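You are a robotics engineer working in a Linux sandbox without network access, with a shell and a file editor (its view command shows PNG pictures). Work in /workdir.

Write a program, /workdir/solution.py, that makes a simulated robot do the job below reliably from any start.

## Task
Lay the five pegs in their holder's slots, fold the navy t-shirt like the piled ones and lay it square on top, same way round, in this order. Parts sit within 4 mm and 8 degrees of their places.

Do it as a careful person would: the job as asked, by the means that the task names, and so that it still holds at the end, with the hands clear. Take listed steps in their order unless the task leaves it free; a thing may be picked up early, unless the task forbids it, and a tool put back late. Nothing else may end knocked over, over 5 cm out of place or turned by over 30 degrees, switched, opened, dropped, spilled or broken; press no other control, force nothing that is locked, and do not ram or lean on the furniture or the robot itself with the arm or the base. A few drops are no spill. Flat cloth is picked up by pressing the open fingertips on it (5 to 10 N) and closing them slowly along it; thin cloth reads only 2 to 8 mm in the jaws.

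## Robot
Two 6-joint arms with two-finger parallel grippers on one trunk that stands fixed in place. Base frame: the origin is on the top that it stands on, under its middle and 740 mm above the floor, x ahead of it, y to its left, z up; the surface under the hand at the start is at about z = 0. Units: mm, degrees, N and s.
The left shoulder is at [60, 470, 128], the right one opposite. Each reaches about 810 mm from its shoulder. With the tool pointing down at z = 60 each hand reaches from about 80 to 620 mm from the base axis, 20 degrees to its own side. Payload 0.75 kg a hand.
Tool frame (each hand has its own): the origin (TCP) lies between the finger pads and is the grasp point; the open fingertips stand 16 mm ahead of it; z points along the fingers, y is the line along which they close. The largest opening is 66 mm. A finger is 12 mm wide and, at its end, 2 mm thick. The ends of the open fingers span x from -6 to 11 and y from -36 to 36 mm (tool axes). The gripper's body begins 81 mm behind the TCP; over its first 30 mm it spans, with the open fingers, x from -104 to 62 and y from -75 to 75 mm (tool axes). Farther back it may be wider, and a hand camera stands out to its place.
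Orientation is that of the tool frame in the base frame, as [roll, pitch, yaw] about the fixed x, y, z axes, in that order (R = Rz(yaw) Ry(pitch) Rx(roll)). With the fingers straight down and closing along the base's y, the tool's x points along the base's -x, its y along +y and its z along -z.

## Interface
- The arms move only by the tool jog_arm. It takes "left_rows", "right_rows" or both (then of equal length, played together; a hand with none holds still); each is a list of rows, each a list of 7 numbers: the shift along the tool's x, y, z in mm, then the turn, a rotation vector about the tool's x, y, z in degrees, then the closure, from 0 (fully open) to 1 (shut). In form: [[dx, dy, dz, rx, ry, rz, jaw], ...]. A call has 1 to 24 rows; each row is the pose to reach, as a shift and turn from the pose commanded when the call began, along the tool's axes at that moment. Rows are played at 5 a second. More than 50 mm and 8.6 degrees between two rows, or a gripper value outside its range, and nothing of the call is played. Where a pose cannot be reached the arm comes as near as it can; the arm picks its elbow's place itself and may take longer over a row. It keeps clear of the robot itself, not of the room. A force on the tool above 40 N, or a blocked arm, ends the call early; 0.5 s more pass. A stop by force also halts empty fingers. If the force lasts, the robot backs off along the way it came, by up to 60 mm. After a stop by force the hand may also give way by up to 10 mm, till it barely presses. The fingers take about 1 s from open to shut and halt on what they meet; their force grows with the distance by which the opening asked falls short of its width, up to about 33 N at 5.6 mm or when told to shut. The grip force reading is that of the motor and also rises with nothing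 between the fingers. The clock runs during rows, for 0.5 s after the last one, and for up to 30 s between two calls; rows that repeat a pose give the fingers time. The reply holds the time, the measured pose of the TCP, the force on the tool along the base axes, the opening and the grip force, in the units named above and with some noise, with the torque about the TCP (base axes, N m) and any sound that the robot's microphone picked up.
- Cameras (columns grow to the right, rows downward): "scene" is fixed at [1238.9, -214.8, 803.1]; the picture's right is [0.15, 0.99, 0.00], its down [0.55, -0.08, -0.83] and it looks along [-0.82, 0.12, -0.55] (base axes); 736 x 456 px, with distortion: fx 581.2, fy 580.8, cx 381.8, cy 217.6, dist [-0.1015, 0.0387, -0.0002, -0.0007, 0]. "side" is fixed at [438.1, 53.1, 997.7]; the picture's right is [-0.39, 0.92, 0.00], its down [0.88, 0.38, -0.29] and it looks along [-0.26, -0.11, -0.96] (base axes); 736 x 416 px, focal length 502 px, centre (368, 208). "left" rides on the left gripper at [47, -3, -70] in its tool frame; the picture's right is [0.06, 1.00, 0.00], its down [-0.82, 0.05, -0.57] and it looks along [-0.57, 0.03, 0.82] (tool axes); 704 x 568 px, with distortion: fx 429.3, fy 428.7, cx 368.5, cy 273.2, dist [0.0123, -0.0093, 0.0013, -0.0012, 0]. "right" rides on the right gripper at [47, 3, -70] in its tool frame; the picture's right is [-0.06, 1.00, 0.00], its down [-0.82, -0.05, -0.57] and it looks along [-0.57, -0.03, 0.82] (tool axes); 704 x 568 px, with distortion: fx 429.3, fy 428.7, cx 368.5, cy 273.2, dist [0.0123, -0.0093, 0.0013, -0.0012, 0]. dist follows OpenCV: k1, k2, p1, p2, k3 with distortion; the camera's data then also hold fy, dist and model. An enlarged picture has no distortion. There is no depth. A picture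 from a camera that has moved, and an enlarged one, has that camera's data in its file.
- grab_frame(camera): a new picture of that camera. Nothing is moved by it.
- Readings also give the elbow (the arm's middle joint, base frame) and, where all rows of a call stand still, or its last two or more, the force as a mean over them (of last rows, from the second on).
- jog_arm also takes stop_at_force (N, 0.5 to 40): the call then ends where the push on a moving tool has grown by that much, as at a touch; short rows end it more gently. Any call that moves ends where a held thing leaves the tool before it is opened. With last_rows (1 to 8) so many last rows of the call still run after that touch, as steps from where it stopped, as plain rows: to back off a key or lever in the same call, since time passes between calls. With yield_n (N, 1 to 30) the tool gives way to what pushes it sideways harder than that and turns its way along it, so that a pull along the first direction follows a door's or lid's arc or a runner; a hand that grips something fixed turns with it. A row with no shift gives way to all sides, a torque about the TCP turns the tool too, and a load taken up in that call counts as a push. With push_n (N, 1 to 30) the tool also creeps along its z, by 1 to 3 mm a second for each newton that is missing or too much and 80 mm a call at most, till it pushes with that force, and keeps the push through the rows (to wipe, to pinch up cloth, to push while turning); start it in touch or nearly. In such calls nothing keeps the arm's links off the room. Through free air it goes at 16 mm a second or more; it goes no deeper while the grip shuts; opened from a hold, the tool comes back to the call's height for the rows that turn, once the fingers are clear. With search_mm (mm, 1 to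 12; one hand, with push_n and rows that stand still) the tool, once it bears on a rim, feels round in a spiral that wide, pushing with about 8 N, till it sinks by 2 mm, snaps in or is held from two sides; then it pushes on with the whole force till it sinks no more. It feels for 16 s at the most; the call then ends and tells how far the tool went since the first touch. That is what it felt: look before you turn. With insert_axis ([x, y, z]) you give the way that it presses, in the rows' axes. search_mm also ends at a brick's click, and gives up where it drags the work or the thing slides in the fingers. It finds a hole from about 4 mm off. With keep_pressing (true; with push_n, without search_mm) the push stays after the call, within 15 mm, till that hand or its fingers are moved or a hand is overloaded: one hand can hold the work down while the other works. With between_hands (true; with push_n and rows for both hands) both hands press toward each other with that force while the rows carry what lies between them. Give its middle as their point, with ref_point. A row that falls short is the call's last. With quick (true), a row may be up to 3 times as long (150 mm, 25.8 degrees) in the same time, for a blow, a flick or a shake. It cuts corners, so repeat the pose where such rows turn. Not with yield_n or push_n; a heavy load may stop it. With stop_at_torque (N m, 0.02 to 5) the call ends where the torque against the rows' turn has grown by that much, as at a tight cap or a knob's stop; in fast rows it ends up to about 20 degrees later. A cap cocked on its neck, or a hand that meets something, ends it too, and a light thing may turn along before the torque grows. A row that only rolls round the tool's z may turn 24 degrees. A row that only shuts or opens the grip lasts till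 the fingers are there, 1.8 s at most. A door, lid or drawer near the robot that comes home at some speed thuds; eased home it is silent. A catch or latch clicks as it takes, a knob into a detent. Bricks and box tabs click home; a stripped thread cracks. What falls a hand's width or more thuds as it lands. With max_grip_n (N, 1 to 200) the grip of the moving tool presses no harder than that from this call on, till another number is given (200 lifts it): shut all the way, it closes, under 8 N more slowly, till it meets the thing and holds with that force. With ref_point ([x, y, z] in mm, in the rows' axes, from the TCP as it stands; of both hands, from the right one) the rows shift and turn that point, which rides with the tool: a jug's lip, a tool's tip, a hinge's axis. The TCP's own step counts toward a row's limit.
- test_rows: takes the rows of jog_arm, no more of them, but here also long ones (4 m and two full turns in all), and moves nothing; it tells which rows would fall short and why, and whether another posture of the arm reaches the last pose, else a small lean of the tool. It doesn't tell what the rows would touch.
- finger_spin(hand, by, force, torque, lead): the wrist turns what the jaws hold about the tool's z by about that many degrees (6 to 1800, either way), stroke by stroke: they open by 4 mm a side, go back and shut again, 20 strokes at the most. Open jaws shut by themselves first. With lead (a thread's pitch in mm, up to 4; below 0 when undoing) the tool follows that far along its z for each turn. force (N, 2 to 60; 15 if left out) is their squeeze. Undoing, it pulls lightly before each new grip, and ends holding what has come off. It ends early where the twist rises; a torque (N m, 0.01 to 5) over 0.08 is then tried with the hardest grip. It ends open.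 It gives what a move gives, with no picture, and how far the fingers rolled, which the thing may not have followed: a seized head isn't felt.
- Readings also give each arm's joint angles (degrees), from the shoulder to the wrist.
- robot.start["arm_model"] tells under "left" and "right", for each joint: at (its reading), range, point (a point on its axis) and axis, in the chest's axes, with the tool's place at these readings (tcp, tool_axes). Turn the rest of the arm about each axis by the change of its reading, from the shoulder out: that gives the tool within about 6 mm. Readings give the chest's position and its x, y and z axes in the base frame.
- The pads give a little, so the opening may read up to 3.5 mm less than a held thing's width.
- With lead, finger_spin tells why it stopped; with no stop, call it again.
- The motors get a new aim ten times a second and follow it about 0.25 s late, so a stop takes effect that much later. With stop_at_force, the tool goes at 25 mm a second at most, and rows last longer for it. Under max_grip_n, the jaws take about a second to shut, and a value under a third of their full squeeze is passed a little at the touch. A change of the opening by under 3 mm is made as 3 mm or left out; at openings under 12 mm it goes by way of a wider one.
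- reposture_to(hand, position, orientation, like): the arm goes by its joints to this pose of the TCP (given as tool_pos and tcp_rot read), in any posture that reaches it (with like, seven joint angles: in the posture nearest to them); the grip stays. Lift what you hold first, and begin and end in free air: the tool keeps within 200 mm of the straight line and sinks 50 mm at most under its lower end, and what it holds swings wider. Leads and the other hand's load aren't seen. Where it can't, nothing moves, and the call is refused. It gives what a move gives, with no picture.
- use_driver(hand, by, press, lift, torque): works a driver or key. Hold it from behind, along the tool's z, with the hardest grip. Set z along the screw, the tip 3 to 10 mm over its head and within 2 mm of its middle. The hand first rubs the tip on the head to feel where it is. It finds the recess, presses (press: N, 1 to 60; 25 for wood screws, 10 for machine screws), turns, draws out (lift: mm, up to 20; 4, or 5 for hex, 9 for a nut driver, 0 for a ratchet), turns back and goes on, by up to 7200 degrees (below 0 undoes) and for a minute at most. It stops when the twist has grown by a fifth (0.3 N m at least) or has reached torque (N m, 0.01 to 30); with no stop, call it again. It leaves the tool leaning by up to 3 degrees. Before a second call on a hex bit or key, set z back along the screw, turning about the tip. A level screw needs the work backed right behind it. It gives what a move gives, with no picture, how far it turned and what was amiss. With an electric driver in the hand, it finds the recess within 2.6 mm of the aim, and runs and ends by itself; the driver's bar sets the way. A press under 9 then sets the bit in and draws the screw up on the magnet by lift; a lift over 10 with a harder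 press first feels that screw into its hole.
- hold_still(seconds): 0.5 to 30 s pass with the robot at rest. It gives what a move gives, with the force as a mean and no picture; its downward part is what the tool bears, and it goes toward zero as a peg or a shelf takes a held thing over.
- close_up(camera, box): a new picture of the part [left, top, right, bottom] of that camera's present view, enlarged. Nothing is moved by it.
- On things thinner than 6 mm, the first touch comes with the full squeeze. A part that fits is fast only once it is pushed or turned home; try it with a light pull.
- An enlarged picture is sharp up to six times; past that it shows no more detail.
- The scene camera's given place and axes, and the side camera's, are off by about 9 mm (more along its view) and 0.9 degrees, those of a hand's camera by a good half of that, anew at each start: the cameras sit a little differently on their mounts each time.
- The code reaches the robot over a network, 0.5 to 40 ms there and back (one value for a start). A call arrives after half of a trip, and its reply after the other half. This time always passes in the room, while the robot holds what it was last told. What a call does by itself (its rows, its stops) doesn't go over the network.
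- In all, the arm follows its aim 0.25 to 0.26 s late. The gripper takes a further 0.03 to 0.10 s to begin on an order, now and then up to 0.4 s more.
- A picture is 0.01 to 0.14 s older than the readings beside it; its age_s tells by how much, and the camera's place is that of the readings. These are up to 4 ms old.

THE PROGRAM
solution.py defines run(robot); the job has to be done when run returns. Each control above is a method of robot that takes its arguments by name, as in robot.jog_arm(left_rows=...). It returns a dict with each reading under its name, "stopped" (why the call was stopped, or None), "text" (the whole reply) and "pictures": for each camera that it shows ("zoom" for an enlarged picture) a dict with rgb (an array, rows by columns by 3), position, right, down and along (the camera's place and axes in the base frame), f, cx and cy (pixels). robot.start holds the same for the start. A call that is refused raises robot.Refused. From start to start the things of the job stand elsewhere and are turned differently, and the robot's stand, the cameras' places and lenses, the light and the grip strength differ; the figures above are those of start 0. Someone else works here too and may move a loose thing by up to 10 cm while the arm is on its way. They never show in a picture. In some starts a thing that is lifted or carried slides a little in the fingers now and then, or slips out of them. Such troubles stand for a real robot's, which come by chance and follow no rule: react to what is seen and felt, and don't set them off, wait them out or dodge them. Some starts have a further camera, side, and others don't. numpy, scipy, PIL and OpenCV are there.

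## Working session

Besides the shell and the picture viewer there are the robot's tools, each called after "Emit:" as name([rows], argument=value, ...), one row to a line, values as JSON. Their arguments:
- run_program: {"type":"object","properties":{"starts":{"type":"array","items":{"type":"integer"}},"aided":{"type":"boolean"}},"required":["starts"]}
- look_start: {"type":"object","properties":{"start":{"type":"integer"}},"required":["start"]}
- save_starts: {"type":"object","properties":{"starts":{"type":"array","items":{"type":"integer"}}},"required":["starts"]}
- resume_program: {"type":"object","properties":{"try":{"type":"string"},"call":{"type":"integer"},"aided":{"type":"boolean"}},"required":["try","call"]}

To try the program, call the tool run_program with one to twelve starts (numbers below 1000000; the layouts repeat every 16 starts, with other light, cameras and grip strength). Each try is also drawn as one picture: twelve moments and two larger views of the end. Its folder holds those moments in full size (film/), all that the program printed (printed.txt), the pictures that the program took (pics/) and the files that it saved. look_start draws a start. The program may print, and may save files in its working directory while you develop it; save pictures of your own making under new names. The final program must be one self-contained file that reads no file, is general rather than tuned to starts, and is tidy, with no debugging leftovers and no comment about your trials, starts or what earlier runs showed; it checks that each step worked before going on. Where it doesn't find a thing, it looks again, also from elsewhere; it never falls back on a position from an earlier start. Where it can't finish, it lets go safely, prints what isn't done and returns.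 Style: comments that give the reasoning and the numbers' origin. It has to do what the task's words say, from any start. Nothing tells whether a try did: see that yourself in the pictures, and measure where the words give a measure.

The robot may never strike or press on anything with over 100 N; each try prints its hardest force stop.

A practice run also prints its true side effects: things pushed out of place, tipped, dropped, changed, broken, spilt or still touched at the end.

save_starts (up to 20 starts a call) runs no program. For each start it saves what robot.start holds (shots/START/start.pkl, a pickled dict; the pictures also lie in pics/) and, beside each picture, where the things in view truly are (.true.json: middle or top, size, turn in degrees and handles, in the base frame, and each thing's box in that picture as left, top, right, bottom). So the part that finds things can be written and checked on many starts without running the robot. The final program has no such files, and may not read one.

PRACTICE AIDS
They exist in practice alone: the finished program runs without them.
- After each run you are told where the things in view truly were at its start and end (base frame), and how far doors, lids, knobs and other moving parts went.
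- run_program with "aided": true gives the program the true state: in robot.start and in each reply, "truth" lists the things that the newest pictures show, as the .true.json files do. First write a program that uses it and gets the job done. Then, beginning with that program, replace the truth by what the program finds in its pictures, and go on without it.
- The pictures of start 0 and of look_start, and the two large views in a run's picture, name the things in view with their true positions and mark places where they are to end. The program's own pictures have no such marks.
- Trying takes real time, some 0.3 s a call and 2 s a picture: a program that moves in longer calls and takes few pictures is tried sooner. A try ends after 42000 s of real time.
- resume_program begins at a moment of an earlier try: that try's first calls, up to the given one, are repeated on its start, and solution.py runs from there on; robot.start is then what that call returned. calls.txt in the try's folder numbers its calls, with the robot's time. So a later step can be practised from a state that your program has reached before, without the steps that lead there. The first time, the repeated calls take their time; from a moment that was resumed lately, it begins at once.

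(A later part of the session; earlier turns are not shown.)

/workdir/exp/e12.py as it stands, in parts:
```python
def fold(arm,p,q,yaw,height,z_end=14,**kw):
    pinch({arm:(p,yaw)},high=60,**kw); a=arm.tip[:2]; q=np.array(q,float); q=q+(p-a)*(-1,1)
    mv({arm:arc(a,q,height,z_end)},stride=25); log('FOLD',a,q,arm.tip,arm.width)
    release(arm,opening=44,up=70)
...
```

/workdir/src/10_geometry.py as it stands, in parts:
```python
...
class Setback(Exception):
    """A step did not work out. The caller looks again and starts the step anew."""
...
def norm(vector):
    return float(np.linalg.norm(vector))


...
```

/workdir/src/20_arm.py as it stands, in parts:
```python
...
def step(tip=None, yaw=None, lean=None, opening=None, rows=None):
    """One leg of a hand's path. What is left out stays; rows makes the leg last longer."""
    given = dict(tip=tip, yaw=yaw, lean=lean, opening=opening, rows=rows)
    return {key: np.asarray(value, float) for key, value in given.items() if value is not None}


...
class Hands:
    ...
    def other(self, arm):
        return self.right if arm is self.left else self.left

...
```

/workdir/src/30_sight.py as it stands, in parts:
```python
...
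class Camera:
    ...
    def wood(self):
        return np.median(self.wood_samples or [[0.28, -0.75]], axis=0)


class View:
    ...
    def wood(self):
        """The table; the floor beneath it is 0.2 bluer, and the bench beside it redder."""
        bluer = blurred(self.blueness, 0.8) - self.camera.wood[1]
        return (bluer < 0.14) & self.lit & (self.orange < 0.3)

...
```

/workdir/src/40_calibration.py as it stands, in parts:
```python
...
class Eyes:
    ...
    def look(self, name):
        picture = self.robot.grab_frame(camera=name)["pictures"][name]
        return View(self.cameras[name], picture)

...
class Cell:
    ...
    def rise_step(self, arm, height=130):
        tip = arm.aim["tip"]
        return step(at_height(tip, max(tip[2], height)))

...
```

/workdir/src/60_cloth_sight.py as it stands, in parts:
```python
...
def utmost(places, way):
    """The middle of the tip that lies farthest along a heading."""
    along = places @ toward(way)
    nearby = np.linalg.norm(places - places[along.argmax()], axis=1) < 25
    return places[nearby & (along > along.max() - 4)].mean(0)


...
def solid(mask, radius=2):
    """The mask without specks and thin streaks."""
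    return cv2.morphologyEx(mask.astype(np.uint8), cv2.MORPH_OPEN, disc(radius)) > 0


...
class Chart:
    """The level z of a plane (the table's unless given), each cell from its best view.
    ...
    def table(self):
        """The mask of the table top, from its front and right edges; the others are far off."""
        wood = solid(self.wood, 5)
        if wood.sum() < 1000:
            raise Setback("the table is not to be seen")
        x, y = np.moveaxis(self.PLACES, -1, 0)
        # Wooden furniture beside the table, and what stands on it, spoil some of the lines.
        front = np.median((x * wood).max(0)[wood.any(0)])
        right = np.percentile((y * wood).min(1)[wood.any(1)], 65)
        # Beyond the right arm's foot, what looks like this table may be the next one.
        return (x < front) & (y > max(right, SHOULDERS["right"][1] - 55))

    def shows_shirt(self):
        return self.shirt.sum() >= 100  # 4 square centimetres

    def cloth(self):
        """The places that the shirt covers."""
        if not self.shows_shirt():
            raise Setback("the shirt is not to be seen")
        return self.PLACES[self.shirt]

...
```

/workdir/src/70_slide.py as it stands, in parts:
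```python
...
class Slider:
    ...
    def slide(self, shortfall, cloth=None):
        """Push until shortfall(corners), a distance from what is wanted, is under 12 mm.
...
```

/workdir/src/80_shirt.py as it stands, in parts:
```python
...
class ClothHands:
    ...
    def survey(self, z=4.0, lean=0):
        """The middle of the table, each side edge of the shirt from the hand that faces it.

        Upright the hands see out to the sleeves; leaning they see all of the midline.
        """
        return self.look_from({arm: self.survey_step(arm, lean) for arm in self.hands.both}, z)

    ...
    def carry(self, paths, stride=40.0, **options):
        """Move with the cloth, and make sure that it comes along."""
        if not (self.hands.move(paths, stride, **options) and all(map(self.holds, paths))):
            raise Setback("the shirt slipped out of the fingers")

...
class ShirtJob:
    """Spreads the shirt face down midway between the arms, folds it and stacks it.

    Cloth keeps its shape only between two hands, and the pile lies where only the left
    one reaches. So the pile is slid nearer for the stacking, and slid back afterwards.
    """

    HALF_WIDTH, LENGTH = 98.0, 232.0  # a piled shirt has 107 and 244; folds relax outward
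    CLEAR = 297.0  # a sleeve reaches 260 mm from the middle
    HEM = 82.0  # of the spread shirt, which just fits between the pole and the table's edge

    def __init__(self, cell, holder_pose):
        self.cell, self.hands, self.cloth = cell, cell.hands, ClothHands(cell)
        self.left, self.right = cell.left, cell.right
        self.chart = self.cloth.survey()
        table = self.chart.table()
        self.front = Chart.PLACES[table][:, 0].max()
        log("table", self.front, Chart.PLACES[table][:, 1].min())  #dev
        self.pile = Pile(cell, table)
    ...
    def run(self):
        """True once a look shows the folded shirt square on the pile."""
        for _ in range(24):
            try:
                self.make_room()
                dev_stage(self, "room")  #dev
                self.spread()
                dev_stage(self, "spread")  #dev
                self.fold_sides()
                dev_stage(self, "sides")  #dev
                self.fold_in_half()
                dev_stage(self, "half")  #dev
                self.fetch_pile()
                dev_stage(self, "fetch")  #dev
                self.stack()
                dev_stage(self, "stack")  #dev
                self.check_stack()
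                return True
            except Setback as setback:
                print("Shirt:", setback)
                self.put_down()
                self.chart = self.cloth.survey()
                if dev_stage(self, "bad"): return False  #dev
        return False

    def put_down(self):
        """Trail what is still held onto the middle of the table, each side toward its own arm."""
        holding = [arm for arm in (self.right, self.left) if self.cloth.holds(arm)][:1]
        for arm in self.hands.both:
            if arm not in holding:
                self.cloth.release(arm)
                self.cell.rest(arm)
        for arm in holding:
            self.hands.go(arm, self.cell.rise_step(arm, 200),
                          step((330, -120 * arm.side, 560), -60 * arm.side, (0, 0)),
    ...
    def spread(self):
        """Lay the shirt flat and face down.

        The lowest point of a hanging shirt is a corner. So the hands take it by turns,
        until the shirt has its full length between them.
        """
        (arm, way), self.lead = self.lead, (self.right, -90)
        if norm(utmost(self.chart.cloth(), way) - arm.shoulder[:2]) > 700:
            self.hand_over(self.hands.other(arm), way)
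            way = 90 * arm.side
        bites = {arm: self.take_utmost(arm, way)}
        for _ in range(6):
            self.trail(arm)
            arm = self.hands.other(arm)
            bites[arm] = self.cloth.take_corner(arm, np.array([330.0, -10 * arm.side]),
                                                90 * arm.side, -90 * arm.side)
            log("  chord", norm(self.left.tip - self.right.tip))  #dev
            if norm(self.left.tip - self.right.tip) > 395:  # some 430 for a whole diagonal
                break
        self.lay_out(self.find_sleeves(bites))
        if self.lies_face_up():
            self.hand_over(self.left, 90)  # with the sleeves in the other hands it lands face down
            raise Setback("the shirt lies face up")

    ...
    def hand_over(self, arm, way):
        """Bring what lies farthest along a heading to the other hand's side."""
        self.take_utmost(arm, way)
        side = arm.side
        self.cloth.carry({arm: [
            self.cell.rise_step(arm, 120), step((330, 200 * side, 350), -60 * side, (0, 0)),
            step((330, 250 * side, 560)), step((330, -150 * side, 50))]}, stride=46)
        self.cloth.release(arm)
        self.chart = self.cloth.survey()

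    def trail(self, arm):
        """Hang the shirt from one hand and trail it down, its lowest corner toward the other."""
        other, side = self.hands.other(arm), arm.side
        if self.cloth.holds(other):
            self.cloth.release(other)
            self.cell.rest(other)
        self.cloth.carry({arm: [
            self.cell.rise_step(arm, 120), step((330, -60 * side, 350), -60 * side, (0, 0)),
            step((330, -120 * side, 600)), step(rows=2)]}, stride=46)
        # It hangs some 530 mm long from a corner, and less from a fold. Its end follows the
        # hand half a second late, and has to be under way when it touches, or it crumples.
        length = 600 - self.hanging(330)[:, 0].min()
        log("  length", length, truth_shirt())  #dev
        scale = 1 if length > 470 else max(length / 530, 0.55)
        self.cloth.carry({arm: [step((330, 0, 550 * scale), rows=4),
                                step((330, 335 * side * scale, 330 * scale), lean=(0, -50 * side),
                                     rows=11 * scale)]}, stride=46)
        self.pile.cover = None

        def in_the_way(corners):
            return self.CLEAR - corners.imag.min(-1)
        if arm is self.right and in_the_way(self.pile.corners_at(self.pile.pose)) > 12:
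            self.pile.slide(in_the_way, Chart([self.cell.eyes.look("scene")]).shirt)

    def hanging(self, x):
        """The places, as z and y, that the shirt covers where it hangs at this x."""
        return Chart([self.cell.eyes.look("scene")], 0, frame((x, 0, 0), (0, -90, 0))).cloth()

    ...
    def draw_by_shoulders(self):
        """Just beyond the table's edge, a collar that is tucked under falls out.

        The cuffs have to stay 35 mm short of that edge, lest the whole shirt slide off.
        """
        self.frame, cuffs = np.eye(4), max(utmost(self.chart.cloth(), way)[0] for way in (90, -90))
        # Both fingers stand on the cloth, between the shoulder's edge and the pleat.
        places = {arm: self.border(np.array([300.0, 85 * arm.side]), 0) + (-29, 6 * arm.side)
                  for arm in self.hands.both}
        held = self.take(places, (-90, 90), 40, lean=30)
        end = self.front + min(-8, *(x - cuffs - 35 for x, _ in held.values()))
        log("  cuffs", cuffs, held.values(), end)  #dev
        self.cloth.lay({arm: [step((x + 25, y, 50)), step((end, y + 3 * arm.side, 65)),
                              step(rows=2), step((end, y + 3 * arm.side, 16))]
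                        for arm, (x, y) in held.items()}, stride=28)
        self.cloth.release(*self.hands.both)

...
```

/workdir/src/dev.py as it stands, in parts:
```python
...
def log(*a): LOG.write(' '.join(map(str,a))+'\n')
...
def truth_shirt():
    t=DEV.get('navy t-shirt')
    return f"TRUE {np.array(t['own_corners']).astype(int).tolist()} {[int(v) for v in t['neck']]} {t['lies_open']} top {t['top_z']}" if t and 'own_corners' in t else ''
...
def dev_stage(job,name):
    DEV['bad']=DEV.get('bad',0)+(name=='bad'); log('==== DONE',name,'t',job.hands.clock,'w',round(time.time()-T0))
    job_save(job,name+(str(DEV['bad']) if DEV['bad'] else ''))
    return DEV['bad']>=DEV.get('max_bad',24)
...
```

View /workdir/v/m.png

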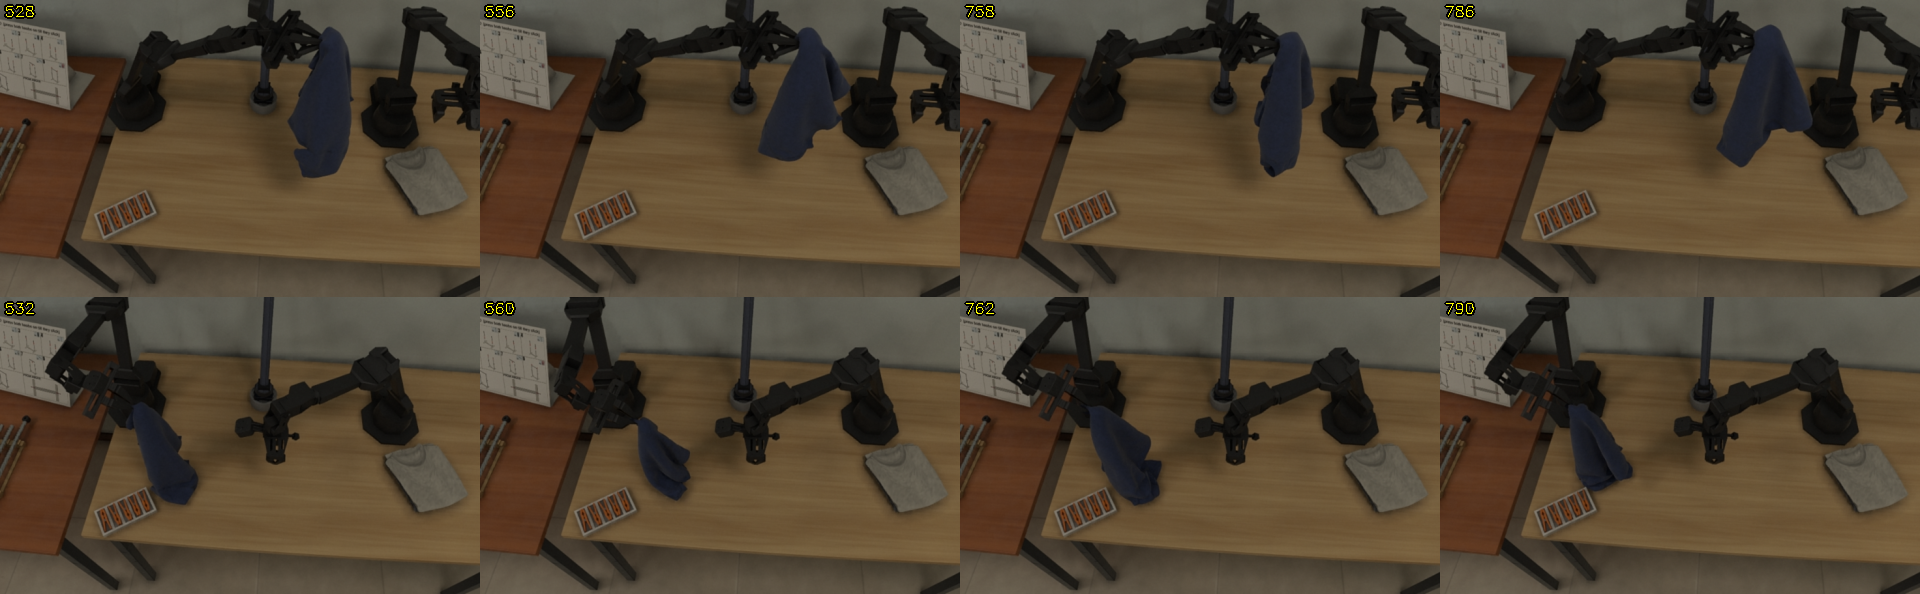

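```bash
cd /workdir; cp -r src src_bak_071; python3 - <<'EOF'
import re
p='src/80_shirt.py'; s=open(p).read()
def rep(a,b):
    global s
    assert s.count(a)==1,a
    s=s.replace(a,b)
rep('''                self.put_down()
                self.chart = self.cloth.survey()
                if dev_stage(self, "bad"): return False  #dev
        return False
''','''                self.put_down()
                if not self.find_again():
                    break
                if dev_stage(self, "bad"): return False  #dev
        return False

    def find_again(self):
        """Chart the shirt anew; if it does not show, with the hands leaning in and then out."""
        for lean in (0, 20, -20):
            self.chart = self.cloth.survey(lean=lean)
            if self.chart.shows_shirt():
                return True
        return False
''')
rep('''        self.cloth.carry({arm: [
            self.cell.rise_step(arm, 120), step((330, -60 * side, 350), -60 * side, (0, 0)),
            step((330, -120 * side, 600)), step(rows=2)]}, stride=46)
        # It hangs some 530 mm long from a corner, and less from a fold. Its end follows the
        # hand half a second late, and has to be under way when it touches, or it crumples.
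        length = 600 - self.hanging(330)[:, 0].min()
        log("  length", length, truth_shirt())  #dev
        scale = 1 if length > 470 else max(length / 530, 0.55)
        self.cloth.carry({arm: [step((330, 0, 550 * scale), rows=4),
                                step((330, 335 * side * scale, 330 * scale), lean=(0, -50 * side),
                                     rows=11 * scale)]}, stride=46)
        self.pile.cover = None
''','''        # It hangs some 530 mm long from a corner, and less from a fold. Where it bulges toward
        # the camera it seems longer than it is, and then lands out of the other hand's reach.
        for allowance in (1, 0.75):
            self.cloth.carry({arm: [
                self.cell.rise_step(arm, 120), step((330, -60 * side, 350), -60 * side, (0, 0)),
                step((330, -120 * side, 600)), step(rows=2)]}, stride=46)
            length = allowance * (600 - self.hanging(330)[:, 0].min())
            log("  length", length, truth_shirt())  #dev
            scale = 1 if length > 470 else max(length / 530, 0.55)
            # The end follows the hand half a second late, and has to be under way when it
            # touches, or it crumples.
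            self.cloth.carry({arm: [
                step((330, 0, 550 * scale), rows=4),
                step((330, 335 * side * scale, 330 * scale), lean=(0, -50 * side), rows=11 * scale)
            ]}, stride=46)
            chart = Chart([self.cell.eyes.look("scene")])
            if norm(utmost(chart.cloth(), -90 * side) - other.shoulder[:2]) < self.REACH:
                break
        self.pile.cover = None
''')
rep('''self.pile.slide(in_the_way, Chart([self.cell.eyes.look("scene")]).shirt)''','''self.pile.slide(in_the_way, chart.shirt)''')
rep('''way) - arm.shoulder[:2]) > 700:''','''way) - arm.shoulder[:2]) > self.REACH:''')
rep('''    CLEAR = 297.0  # a sleeve reaches 260 mm from the middle
''','''    CLEAR = 297.0  # a sleeve reaches 260 mm from the middle
    REACH = 700.0  # from its shoulder, for a hand that leans by up to 50 degrees to pinch
''')
rep('''self.right.tip) > 395:  # some''','''self.right.tip) > 402:  # some''')
rep('''The cuffs have to stay 35 mm short''','''The cuffs have to stay 40 mm short''')
rep('''x - cuffs - 35 for''','''x - cuffs - 40 for''')
open(p,'w').write(s)
p='src/60_cloth_sight.py'; s=open(p).read()
rep('''        wood = solid(self.wood, 5)
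        if wood.sum() < 1000:
            raise Setback("the table is not to be seen")
        x, y = np.moveaxis(self.PLACES, -1, 0)
        # Wooden furniture beside the table, and what stands on it, spoil some of the lines.
        front = np.median((x * wood).max(0)[wood.any(0)])
        right =''','''        wood = solid(self.wood, 5)
        x, y = np.moveaxis(self.PLACES, -1, 0)
        # The scene camera takes the table's front face for its top. So that edge counts only
        # in the two strips where the hands see it from behind.
        strips = wood & (np.abs(np.abs(y) - 150) < 80)
        if strips.sum() < 500:
            raise Setback("the table is not to be seen")
        front = np.median((x * strips).max(0)[strips.any(0)])
        # Wooden furniture beside the table, and what stands on it, spoil some of the lines.
        right =''')
open(p,'w').write(s)
EOF
cat src/30_sight.py src/40_calibration.py
```

```text
# ------------------------------------------------------------------ pictures

def picture_pose(picture):
    pose = frame(picture["position"])
    axes = np.column_stack([picture["right"], picture["down"], picture["along"]])
    pose[:3, :3] = Rotation.from_matrix(axes).as_matrix()
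    return pose


def blurred(image, sigma):
    return cv2.GaussianBlur(np.asarray(image, np.float32), (0, 0), sigma)


def disc(radius):
    return cv2.getStructuringElement(cv2.MORPH_ELLIPSE, (2 * radius + 1,) * 2)


def grown(mask, radius):
    return cv2.dilate(mask.astype(np.uint8), disc(radius)) > 0


class Camera:
    """A camera with what has been learnt about it: its errors and its colour of wood."""

    def __init__(self, name, arm=None):
        self.name, self.arm = name, arm
        # A hand camera's errors are its arm's; the fixed one is off by 9 mm and 0.9 degrees.
        self.errors = arm.errors if arm else np.zeros(6)
        self.error_sizes = Arm.ERROR_SIZES if arm else np.array([8, 8, 14, 0.8, 0.8, 0.8])
        self.wood_samples = []
        self.fingers = None  # the pixels that the open fingers hide

    def learn_wood(self, view):
        """The table is the only large thing with clearly less blue than red."""
        wood = (view.blueness < -0.45) & (view.smooth[..., 1] > 60)
        if wood.mean() > 0.1:
            self.wood_samples.append([np.median(view.redness[wood]),
                                      np.median(view.blueness[wood])])

    @property
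    def wood(self):
        return np.median(self.wood_samples or [[0.28, -0.75]], axis=0)


class View:
    """One picture: its geometry, and its pixels sorted by colour.

    Exposure and colour cast differ between cameras, so colours are told apart by the
    logarithms of channel ratios, counted from those of the wood in the same camera.
    """

    def __init__(self, camera, picture):
        self.camera = camera
        self.rgb = picture["rgb"]
        self.matrix = np.array([[picture["f"], 0, picture["cx"]],
                                [0, picture.get("fy", picture["f"]), picture["cy"]], [0, 0, 1]])
        self.distortion = np.array(picture.get("dist", np.zeros(5)), float)
        self.given = picture_pose(picture)
        if camera.arm:
            self.joints = camera.arm.joints_for(self.given @ inverse(camera.arm.mount))
            self.torques = weight_torques(self.joints)
        self.place()

    def pose_with(self, errors):
        arm = self.camera.arm
        if not arm:
            return nudged(self.given, errors)
        return nudged(arm.true_pose(self.joints, self.torques, errors) @ arm.mount, errors[15:])

    def place(self):
        """Apply the camera's errors as now known."""
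        self.pose = self.pose_with(self.camera.errors)

    @property
    def tool(self):
        """The pose of the tool that carried the camera."""
        return self.camera.arm.true_pose(self.joints, self.torques, self.camera.errors)

    def project(self, points, pose=None):
        """Pixels of points; what lies behind or far beside the camera lands far outside."""
        pose = self.pose if pose is None else pose
        local = (np.asarray(points, float) - pose[:3, 3]) @ pose[:3, :3]
        depth = np.maximum(local[..., 2], 1e-3)
        x, y = np.clip(local[..., 0] / depth, -1.5, 1.5), np.clip(local[..., 1] / depth, -1.5, 1.5)
        k1, k2, p1, p2 = self.distortion[:4]
        square = x * x + y * y
        gain = 1 + k1 * square + k2 * square ** 2
        bent = np.stack([x * gain + 2 * p1 * x * y + p2 * (square + 2 * x * x),
                         y * gain + p1 * (square + 2 * y * y) + 2 * p2 * x * y], -1)
        return bent * np.diag(self.matrix)[:2] + self.matrix[:2, 2]

    def locate(self, pixels, z):
        """Where the pixels' rays meet the level z."""
        pixels = np.asarray(pixels, float).reshape(-1, 1, 2)
        rays = at_height(cv2.undistortPoints(pixels, self.matrix, self.distortion)[:, 0], 1)
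        rays = rays @ self.pose[:3, :3].T
        eye = self.pose[:3, 3]
        return eye + rays * ((z - eye[2]) / np.minimum(rays[:, 2], -1e-3))[:, None]

    def pixels_per_mm(self, point):
        return self.matrix[0, 0] / max(20.0, (point - self.pose[:3, 3]) @ self.pose[:3, 2])

    def sample(self, image, points):
        """The image's values at a grid of points; zero outside the picture."""
        pixels = self.project(points).astype(np.float32)
        return cv2.remap(np.asarray(image, np.float32), pixels[..., 0], pixels[..., 1],
                         cv2.INTER_LINEAR)

    @cached_property
    def smooth(self):
        return blurred(self.rgb, 0.7) + 4  # the 4 keeps grain in the dark from making colour

    @cached_property
    def redness(self):
        return np.log(self.smooth[..., 0] / self.smooth[..., 1])

    @cached_property
    def blueness(self):
        return np.log(self.smooth[..., 2] / self.smooth[..., 0])

    @cached_property
    def brightness(self):
        """About 1 for wood, 0.3 for the navy cloth and 0.2 for the black arms."""
        red = self.smooth[..., 0]
        return red / np.percentile(red[::4, ::4], 90)

    @cached_property
    def lit(self):
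        return self.brightness > 0.26

    @cached_property
    def orange(self):
        """From 0 for wood to 1 for a peg, which is about 0.45 redder."""
        return np.clip((self.redness - self.camera.wood[0] - 0.1) / 0.25, 0, 1) * self.lit

    @cached_property
    def pale_orange(self):
        """The same for a peg off the wood, whose faces pale where they mirror the holder."""
        return np.clip((self.redness - self.camera.wood[0] - 0.04) / 0.15, 0, 1) * self.lit

    @cached_property
    def grey(self):
        """The holder and the top of the pile, which are about 0.55 bluer than wood."""
        return (self.blueness > self.camera.wood[1] + 0.3) & self.lit & ~self.navy

    @cached_property
    def navy(self):
        """The shirt is 0.9 bluer than wood, and 0.7 in its shadows; the arms reach 0.6."""
        bluer = blurred(self.blueness, 0.8) - self.camera.wood[1]
        return (bluer > 0.8) | ((bluer > 0.65) & (self.brightness < 0.5))

    @cached_property
    def wood(self):
        """The table; the floor beneath it is 0.2 bluer, and the bench beside it redder."""
        bluer = blurred(self.blueness, 0.8) - self.camera.wood[1]
        return (bluer < 0.14) & self.lit & (self.orange < 0.3)

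    @cached_property
    def clear(self):
        """Where neither the fingers nor an arm hide the table."""
        fingers = False if self.camera.fingers is None else self.camera.fingers
        return (self.lit | self.navy) & np.logical_not(fingers)


# ------------------------------------------------- finding pegs and the holder

# Both as measured in the hand camera. The holder's x runs along its slots.
HOLDER_SIZE = np.array([92.0, 176.0])
RIM = 15.0
SLOT_SIZE = np.array([80.0, 26.0])
SLOT_OFFSETS = 34.0 * np.arange(-2, 3)
SLOT_FLOOR = 6.0
# A peg lies on its side, nose along +x. Its silhouette is made of the jaws and the two
# prongs, each convex and 13 mm high; its core holds the grey spring, gaps and pale faces.
PEG_LENGTH, PEG_HEIGHT = 76.2, 16.0
PEG_BOTTOM, PEG_TOP = 1.6, 14.4
PEG_PARTS = ([(-3.5, 7.45), (20, 8.5), (38.1, 5), (38.1, -5), (20, -8.5), (-3.5, -7.45)],
             [(-38.1, 11.4), (-3.5, 7.45), (-3.5, 2.85), (-38.1, 7.8)],
             [(-38.1, -11.4), (-3.5, -7.45), (-3.5, -2.85), (-38.1, -7.8)])
PEG_CORE = ([(-35, 8.3), (-3.5, 5), (-3.5, -5), (-35, -8.3)],
            [(-3.5, 5), (20, 5.8), (35, 2.6), (35, -2.6), (20, -5.8), (-3.5, -5)])
# Where things may be: x and y from, x and y to.
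WORK_AREA = np.array([[20.0, -640.0], [640.0, 820.0]])


def in_work_area(place):
    return bool(np.all((WORK_AREA[0] < place[:2]) & (place[:2] < WORK_AREA[1])))


class PegPatch:
    """The part of a picture round a peg, at 1 px per mm, to match a peg's silhouette with."""

    FINE = 4  # silhouettes are drawn this much finer and then averaged down

    def __init__(self, view, centre, reach=75, lowest=PEG_BOTTOM, pale=False):
        """What is below lowest on the peg may be hidden, and counts neither way."""
        self.view, self.lowest = view, lowest
        self.scale = 1 / view.pixels_per_mm(centre)
        self.size = 2 * reach
        self.shift = reach - self.scale * view.project(centre)
        warp = np.column_stack([np.eye(2) * self.scale, self.shift])
        self.orange, self.known = (
            cv2.warpAffine(blurred(image, max(0.3, 0.4 / self.scale)), warp, (self.size,) * 2)
            for image in (view.pale_orange if pale else view.orange, view.lit))

    def draw(self, pose, parts=PEG_PARTS, lowest=None):
        canvas = np.zeros((self.size * self.FINE,) * 2, np.uint8)
        for part in parts:
            solid = np.vstack([at_height(part, lowest or self.lowest), at_height(part, PEG_TOP)])
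            pixels = self.view.project(carry(pose, solid)) * self.scale + self.shift
            fine = np.round(16 * ((pixels + 0.5) * self.FINE - 0.5)).astype(np.int32)
            cv2.fillConvexPoly(canvas, cv2.convexHull(fine), 255, shift=4)
        return cv2.resize(canvas, (self.size,) * 2, interpolation=cv2.INTER_AREA) / np.float32(255)

    def search(self, centre):
        """The level pose that covers most orange and least else, in steps of 15 degrees."""
        evidence = blurred(2 * self.orange - self.known, 1.5)
        best, margin = (-np.inf, None), self.size // 2 - 50
        for yaw in range(0, 360, 15):
            pose = flat(centre, yaw, centre[2] - PEG_HEIGHT / 2)
            template = self.draw(pose)[margin:-margin, margin:-margin]
            _, score, _, corner = cv2.minMaxLoc(cv2.matchTemplate(evidence, template, cv2.TM_CCORR))
            if score > best[0]:
                pixel = self.view.project(centre) + (np.array(corner) - margin) / self.scale
                best = (score, flat(self.view.locate(pixel, centre[2])[0], yaw, pose[2, 3]))
        return best[1]

    def weight(self, pose, sigma):
        """Which pixels count: not those of other pegs, and in the end only the outline."""
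        whole, drawn = self.draw(pose, lowest=PEG_BOTTOM), self.draw(pose)
        weight = grown(drawn > 0.5, int(2 * sigma + 1)) * (1 - whole + drawn)
        return weight * (1 - self.draw(pose, PEG_CORE, PEG_BOTTOM) * (sigma < 2.5))

    def judge(self, pose):
        """The share of the silhouette that is orange, and of a band round it that is not."""
        drawn, whole = self.draw(pose), self.draw(pose, lowest=PEG_BOTTOM) > 0.5
        band = (grown(whole, 5) & ~grown(whole, 2)) * self.known
        return (float((drawn * self.orange).sum() / max(drawn.sum(), 1)),
                1 - float((band * self.orange).sum() / max(band.sum(), 1)))


def fit_peg(patches, pose, sizes):
    """Gauss-Newton on the silhouettes; sizes tell how far each number may be off."""
    sizes = np.array(sizes, float)
    free, change = np.flatnonzero(sizes), np.zeros(6)
    for sigma in (3, 3, 2, 1.3, 1, 0.8, 0.8):
        weights = [patch.weight(nudged(pose, change), sigma) for patch in patches]

        def misfit(trial):
            return np.concatenate([
                blurred(weight * (patch.draw(nudged(pose, trial)) * patch.known - patch.orange),
                        sigma).ravel() for patch, weight in zip(patches, weights)])
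        slopes = np.column_stack([misfit(change + delta) - misfit(change - delta)
                                  for delta in 0.5 * np.eye(6)[free]])
        prior = 3 / sizes[free] ** 2
        change[free] -= np.linalg.solve(slopes.T @ slopes + np.diag(prior),
                                        slopes.T @ misfit(change) + prior * change[free])
    return nudged(pose, change)


def find_pegs(view, least=0.6):
    """Pegs lying on the table, as (pose, share of it that is seen)."""
    solid = grown(view.orange > 0.6, 1).astype(np.uint8)
    count, labels, stats, middles = cv2.connectedComponentsWithStats(solid)
    pegs = []
    for label in range(1, count):
        centre = view.locate(middles[label], PEG_HEIGHT / 2)[0]
        # A peg covers 900 to 1900 mm2, by the view; two may touch.
        area = stats[label, cv2.CC_STAT_AREA] / view.pixels_per_mm(centre) ** 2
        if not (in_work_area(centre) and 300 < area < 5000):
            continue
        patch = PegPatch(view, centre, reach=100 if area > 2000 else 75)
        for _ in range(2):
            pose = fit_peg([patch], patch.search(centre), (15, 15, 0, 0, 0, 15))
            seen, clear = patch.judge(pose)
            if seen < least or clear < 0.7:
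                break
            if all(norm(pose[:2, 3] - other[:2, 3]) > 12 for other, _ in pegs):
                pegs.append((pose, seen))
            if area < 2000:
                break
            rest = ~grown(patch.draw(pose) > 0.5, 1)
            patch.orange, patch.known = patch.orange * rest, patch.known * rest
    return pegs


def rim_edges():
    """Points along the edges of the holder's top, and the way from the rim across each."""
    points, normals = [], []
    outlines = [(0, HOLDER_SIZE, 1)] + [(offset, SLOT_SIZE, -1) for offset in SLOT_OFFSETS]
    for (offset, size, outward), axis, side in itertools.product(outlines, (0, 1), (-1, 1)):
        across, along = side * np.eye(3)[axis], np.eye(3)[1 - axis]
        half = size[1 - axis] / 2 - 4
        for place in np.linspace(-half, half, int(half / 2.5) + 1):
            points.append(across * size[axis] / 2 + along * place + (0, offset, RIM))
            normals.append(across * outward)
    return np.array(points), np.array(normals)


def fit_holder(view, pose, sizes, ranges=(4, 3, 2, 1.5, 1)):
    """Fit the rims' edges, searched for within ranges (mm) of where they should be.

    Returns the pose and the edge points that bear it out, or None.
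    """
    points, normals = rim_edges()
    sizes, change = np.array(sizes, float) + 1e-4, np.zeros(6)
    # The rims are the bluest thing about; an edge against a peg is no rim's.
    blue = np.log(view.smooth[..., 2])
    blocked = grown(view.pale_orange > 0.7, 2).astype(np.float32)
    for reach in ranges:
        now = nudged(pose, change)
        reach = max(reach, 2 / view.pixels_per_mm(now[:3, 3]))
        offsets = np.linspace(-reach, reach, 25)
        lines = carry(now, points[:, None] + offsets[:, None] * normals[:, None])
        pixels = view.project(lines)
        drop = -np.gradient(map_coordinates(blue, pixels.T[::-1], order=1).T, axis=1)
        drop = cv2.blur(drop, (3, 1))
        edge, every = drop.argmax(1), np.arange(len(points))
        found = pixels[every, edge]
        usable = ((edge > 0) & (edge < 24) & (np.maximum(drop, 0).sum(1) > 0.08)
                  & (map_coordinates(blocked, found.T[::-1], order=1, cval=1) < 0.5)
                  & (view.sample(view.grey, lines[:, :1])[:, 0] > 0.5))
        if usable.sum() < 25:
            return None
        along = view.project(carry(now, points + np.cross(normals, (0, 0, 1)))) - pixels[:, 12]
        across = along[usable, ::-1] * (1, -1) / np.linalg.norm(along[usable], axis=1)[:, None]
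        noise = max(0.4, 0.2 * view.pixels_per_mm(now[:3, 3]))

        def misfit(trial):
            shown = view.project(carry(nudged(pose, trial), points[usable]))
            return ((shown - found[usable]) * across).sum(1) / noise
        change = sizes * least_squares(lambda scaled: np.r_[misfit(scaled * sizes), 3 * scaled],
                                       change / sizes, loss="soft_l1", f_scale=1.5).x
    good = np.abs(misfit(change)) < 2
    if good.mean() < 0.6 or (np.abs(normals[usable][good]).sum(0)[:2] < 4).any():
        return None
    return nudged(pose, change), points[usable][good]


def search_holder(view, area=WORK_AREA):
    """The holder's rough pose: bright rims in a grey oblong, in the picture seen from above."""
    cell = 2.0
    grid = np.stack(np.meshgrid(*(np.arange(low, high, cell) for low, high in area.T)), -1)
    grid = at_height(grid, RIM)
    known = view.sample(view.lit & (view.orange < 0.5), grid)
    blue = view.sample(np.log(view.smooth[..., 2]), grid)
    ridges = np.clip(blue - blurred(blue * known, 2.5) / (blurred(known, 2.5) + 1e-3), -0.15, 0.15)
    grey = view.sample(view.grey, grid)
    layers = np.dstack([ridges * grey / 0.15, 2 * grey - known]).astype(np.float32)
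    half = 56
    local = cell * np.stack(np.meshgrid(*[np.arange(-half, half + 1)] * 2), -1)
    best = (0, None)
    for yaw in range(0, 180, 4):
        x, y = np.abs(local @ toward(yaw)), np.abs(local @ toward(yaw + 90))
        beyond = np.maximum(x - HOLDER_SIZE[0] / 2, y - HOLDER_SIZE[1] / 2)
        slot = (x < SLOT_SIZE[0] / 2) & (np.abs(wrap(y, 34)) < SLOT_SIZE[1] / 2)
        rims = (beyond < 0) & ~slot
        template = np.dstack([4 * (rims - blurred(rims, 2.5)) * (beyond < 0),
                              1.0 * (beyond < 0) - 2 * ((beyond > 0) & (beyond < 14))])
        scores = cv2.matchTemplate(layers, template.astype(np.float32), cv2.TM_CCORR)
        _, score, _, (column, row) = cv2.minMaxLoc(scores)
        if score > best[0]:
            best = (score, flat(grid[row + half, column + half], yaw))
    return best[1]


def find_holder(view, near=None, sizes=(8, 8, 3, 0.7, 0.7, 5)):
    """The holder's pose and its edge points that were seen, or None."""
    area = WORK_AREA if near is None else near[:2, 3] + np.array([[-240], [240]])
    rough = search_holder(view, area)
    return None if rough is None else fit_holder(view, rough, sizes)


# --------------------------------------------------------------- calibration

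# The way from a hand's camera through between its fingertips, in the tool frame.
SIGHT_LINE = np.array([-0.45, 0, 0.89])
POLE_CLEARANCE = 150.0  # the trunk is a pole on the base axis; a hand is 104 mm to its side


def vantage(arm, target, distance, turn=0.0, lean=0.0):
    """A step that shows the target between the open fingers, this far beyond them.

    turn counts from the arm's bearing, and lean away from its shoulder.
    """
    bearing = arm.bearing(target)
    for extra in sorted(range(-30, 60, 3), key=abs):
        leaned = (lean + extra) * toward(bearing)
        sight = tool_pose((0, 0, 0), bearing + turn, leaned)[:3, :3] @ SIGHT_LINE
        tip = at_height(target, 0) - distance * sight
        if (tip[2] > 130 and tip[0] > 90 and norm(tip[:2]) > POLE_CLEARANCE + 30
                and norm(tip[:2] - arm.shoulder[:2]) > 190
                and arm.reaches(tool_pose(tip, bearing + turn, leaned))):
            return step(tip, bearing + turn, leaned, FULL_OPENING)
    return None


def fingertip_corners(dark):
    """Pixels of the two corners of each fingertip, from the mask of the open fingers."""
    rows, columns = np.nonzero(dark)
    pixels, corners = np.column_stack([columns, rows]), []
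    for inward, half in ((1, columns < dark.shape[1] / 2), (-1, columns >= dark.shape[1] / 2)):
        finger = pixels[half & (rows < dark.shape[0] / 2)]
        for way in ((0.8 * inward, -0.6), (inward, 0.12)):
            reach = finger @ way
            corners.append(finger[reach > reach.max() - 0.7].mean(0) + 0.7 * np.array(way))
    return np.array(corners)


class Eyes:
    """The three cameras that every start has, and the errors of their readings.

    The readings put a hand's camera up to 6 degrees wrong. Pegs and holder lie still on
    the table, so seeing them from several postures tells those errors, by least squares.
    """

    def __init__(self, robot, hands):
        self.robot = robot
        self.cameras = {arm.name: Camera(arm.name, arm) for arm in hands.both}
        self.cameras["scene"] = Camera("scene")
        for name, camera in self.cameras.items():
            camera.learn_wood(View(camera, robot.start["pictures"][name]))
        self.views = []
        self.landmarks = []  # (kind, [x, y, yaw])
        self.sightings = []  # (view, landmark's number, its points, their pixels, noise in px)
        self.fingertips = {}  # camera: (view, points in the tool frame, their pixels)

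    def look(self, name):
        picture = self.robot.grab_frame(camera=name)["pictures"][name]
        return View(self.cameras[name], picture)

    def study(self, view):
        """Add what a view shows to the evidence, and improve the errors by it."""
        view.camera.learn_wood(view)
        self.views.append(view)
        self._record(view)
        self._solve()

    def conclude(self):
        """Find the fingertips, then measure all views anew with the errors taken out."""
        for camera in self.cameras.values():
            views = [view for view in self.views if view.camera is camera]
            if camera.arm and len(views) > 2:
                self._find_fingers(camera, views)
        self._solve()
        self.sightings = []
        for view in self.views:
            self._record(view)
        self._solve()

    def holder(self):
        poses = [flat(place, place[2]) for kind, place in self.landmarks if kind == "holder"]
        return poses[-1] if poses else None

    def pegs(self):
        return [place[:2] for kind, place in self.landmarks if kind == "peg"]

    def _find_fingers(self, camera, views):
        # The fingers are what stays dark, and in place, in every picture.
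        dark = np.sort([view.brightness for view in views], axis=0)[-2] < 0.55
        _, labels = cv2.connectedComponents(dark.astype(np.uint8))
        middle = dark.shape[0] // 2
        dark &= np.isin(labels, labels[middle - 40:middle + 80, [0, -1]])
        camera.fingers = grown(dark, 4)
        points = [(TIP[0] + along, side * FULL_OPENING / 2, TIP[2])
                  for side in (-1, 1) for along in (4.9, -4.9)]
        try:
            pixels = fingertip_corners(dark)
        except ValueError:
            return
        if np.abs(views[0].project(carry(views[0].tool, points)) - pixels).max() < 80:
            self.fingertips[camera] = (views[0], np.array(points), pixels)

    def _record(self, view):
        seen = []
        for pose, share in find_pegs(view, least=0.72):
            seen.append(("peg", pose, np.array([(-25.0, 0, 8), (25, 0, 8)]), 1.0))
        found = find_holder(view, sizes=(8, 8, 15, 3, 3, 5))
        if found and len(found[1]) > 110:
            pose, edges = found
            corners = edges[[np.argmax(edges @ (x, y, 0)) for x in (-1, 1) for y in (-1, 1)]]
            seen.append(("holder", pose, corners, 0.3))
        for (kind, pose, points, blur), number in zip(seen, self._identify(seen)):
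            pixels = view.project(carry(pose, points))
            if number is None:
                number = len(self.landmarks)
                self.landmarks.append((kind, np.array([*pose[:2, 3], yaw_of(pose)])))
            elif abs(wrap(yaw_of(pose) - self.landmarks[number][1][2])) > 90:
                points = points * (-1, -1, 1)  # the holder looks the same from both sides
            noise = 0.3 + blur * view.pixels_per_mm(pose[:3, 3])
            self.sightings.append((view, number, points, pixels, noise))

    def _identify(self, seen):
        """Each thing's landmark, under the one shift of the view that pairs up most."""
        pairs = [(index, number, place[:2] - pose[:2, 3])
                 for index, (kind, pose, _, _) in enumerate(seen)
                 for number, (sort, place) in enumerate(self.landmarks)
                 if kind == sort and norm(place[:2] - pose[:2, 3]) < 80
                 and abs(wrap(place[2] - yaw_of(pose), 360 if kind == "peg" else 180)) < 14]
        best, numbers = 0, {}
        for _, _, shift in pairs:
            agreed = {index: number for index, number, gap in pairs if norm(gap - shift) < 28}
            if len(agreed) - norm(shift) / 90 > best:
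                best, numbers = len(agreed) - norm(shift) / 90, agreed
        return [numbers.get(index) for index in range(len(seen))]

    def _solve(self):
        cameras = list(self.cameras.values())
        sizes = np.concatenate([camera.error_sizes for camera in cameras])
        cuts = np.cumsum([len(camera.errors) for camera in cameras])

        def misfit(unknowns):
            scaled, places = unknowns[:cuts[-1]], unknowns[cuts[-1]:].reshape(-1, 3)
            errors = dict(zip(cameras, np.split(scaled * sizes, cuts[:-1])))
            poses = {view: view.pose_with(errors[view.camera]) for view in self.views}
            things = [flat(place, place[2]) for place in places]
            terms = [(view.project(carry(things[number], points), poses[view]) - pixels) / noise
                     for view, number, points, pixels, noise in self.sightings]
            for camera, (view, points, pixels) in self.fingertips.items():
                mount = nudged(camera.arm.mount, errors[camera][15:])
                terms.append((view.project(points, mount) - pixels) / 1.5)
            terms = np.concatenate([np.zeros((0, 2))] + terms)
            # Far misses count for little: the thing may have been moved in between.
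            misses = np.linalg.norm(terms, axis=1, keepdims=True) + 1e-9
            softened = terms * 3 * np.sqrt(np.log1p((misses / 3) ** 2)) / misses
            return np.r_[softened.ravel(), scaled]

        guess = np.concatenate([camera.errors / camera.error_sizes for camera in cameras]
                               + [place for _, place in self.landmarks])
        result = least_squares(misfit, guess, max_nfev=25, ftol=1e-3)
        log("solve", len(self.sightings), len(self.landmarks), round(result.cost, 1), result.nfev)  #dev
        errors = np.split(result.x[:cuts[-1]] * sizes, cuts[:-1])
        for camera, solved in zip(cameras, errors):
            camera.errors[:] = solved
        for (_, place), solved in zip(self.landmarks, result.x[cuts[-1]:].reshape(-1, 3)):
            place[:] = solved
        for view in self.views:
            view.place()


class Cell:
    """The robot with its hands and eyes."""

    # Views for the calibration, as distance, turn and lean: the wrist's errors only part
    # from the camera's when it rolls, and the shoulder's from the elbow's when the reach varies.
    STUDY_VIEWS = ((330, 0, 0), (270, 80, 0), (200, 0, -25), (270, -80, 0), (220, -140, 20),
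                   (380, 0, 25), (200, 30, 10))

    def __init__(self, robot):
        self.robot = robot
        self.hands = Hands(robot)
        self.eyes = Eyes(robot, self.hands)
        self.left, self.right = self.hands.both

    def rest_step(self, arm):
        """Ahead of the arm's own shoulder and high: clear of the other arm and of the view."""
        return step((270, arm.side * 500, 300), 0, (0, 0), FULL_OPENING)

    def rest(self, *arms):
        """Raise these hands and take them aside."""
        paths = {}
        for arm in arms:
            if norm(arm.aim["tip"] - self.rest_step(arm)["tip"]) > 1:
                paths[arm] = [self.rise_step(arm), self.rest_step(arm)]
        if paths:
            self.hands.move(paths, stride=46)

    def rise_step(self, arm, height=130):
        tip = arm.aim["tip"]
        return step(at_height(tip, max(tip[2], height)))

    def view_from(self, arm, pose_step):
        # The step is held for two rows more, since a picture is older than its readings.
        self.hands.go(arm, self.rise_step(arm), pose_step, step(rows=2), stride=46)
        return self.eyes.look(arm.name)

    def look_at(self, place, distance):
        """A view of a place on the table by the hand on whose side it is."""
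        arm = self.left if place[1] > 0 else self.right
        self.rest(self.hands.other(arm))
        return self.view_from(arm, vantage(arm, place, distance) or self.rest_step(arm))

    def let_go(self):
        """Lower what a hand still holds, open the fingers and rise."""
        for arm in self.hands.both:
            if arm.aim["opening"] < 5 and arm.width > 0.8:
                self.hands.go(arm, step(at_height(arm.aim["tip"], 25)), stop_at_force=15)
            if arm.aim["opening"] < 30:
                self.hands.go(arm, step(opening=30))
            self.hands.go(arm, self.rise_step(arm))

    def calibrate(self):
        for arm in self.hands.both:
            self.hands.anchor(arm)
        self.rest(*self.hands.both)
        self.eyes.study(self.eyes.look("scene"))
        for arm in self.hands.both:
            for number, (distance, turn, lean) in enumerate(self.STUDY_VIEWS):
                target = self._study_target(arm, number)
                pose_step = vantage(arm, target, distance, turn * arm.side, lean)
                if pose_step:
                    self.eyes.study(self.view_from(arm, pose_step))
            self.rest(arm)
        self.eyes.conclude()
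        log_calibration(self)  #dev

    def _study_target(self, arm, number):
        """The holder or the nearest pegs by turns; failing both, the table ahead."""
        holder, pegs = self.eyes.holder(), self.eyes.pegs()
        if holder is not None and number % 3 != 1 and norm(holder[:2, 3] - arm.shoulder[:2]) < 680:
            return holder[:2, 3]
        pegs.sort(key=lambda place: norm(place - arm.shoulder[:2]))
        return np.mean(pegs[:3], axis=0) if pegs else np.array([350, 150.0 * arm.side])
```

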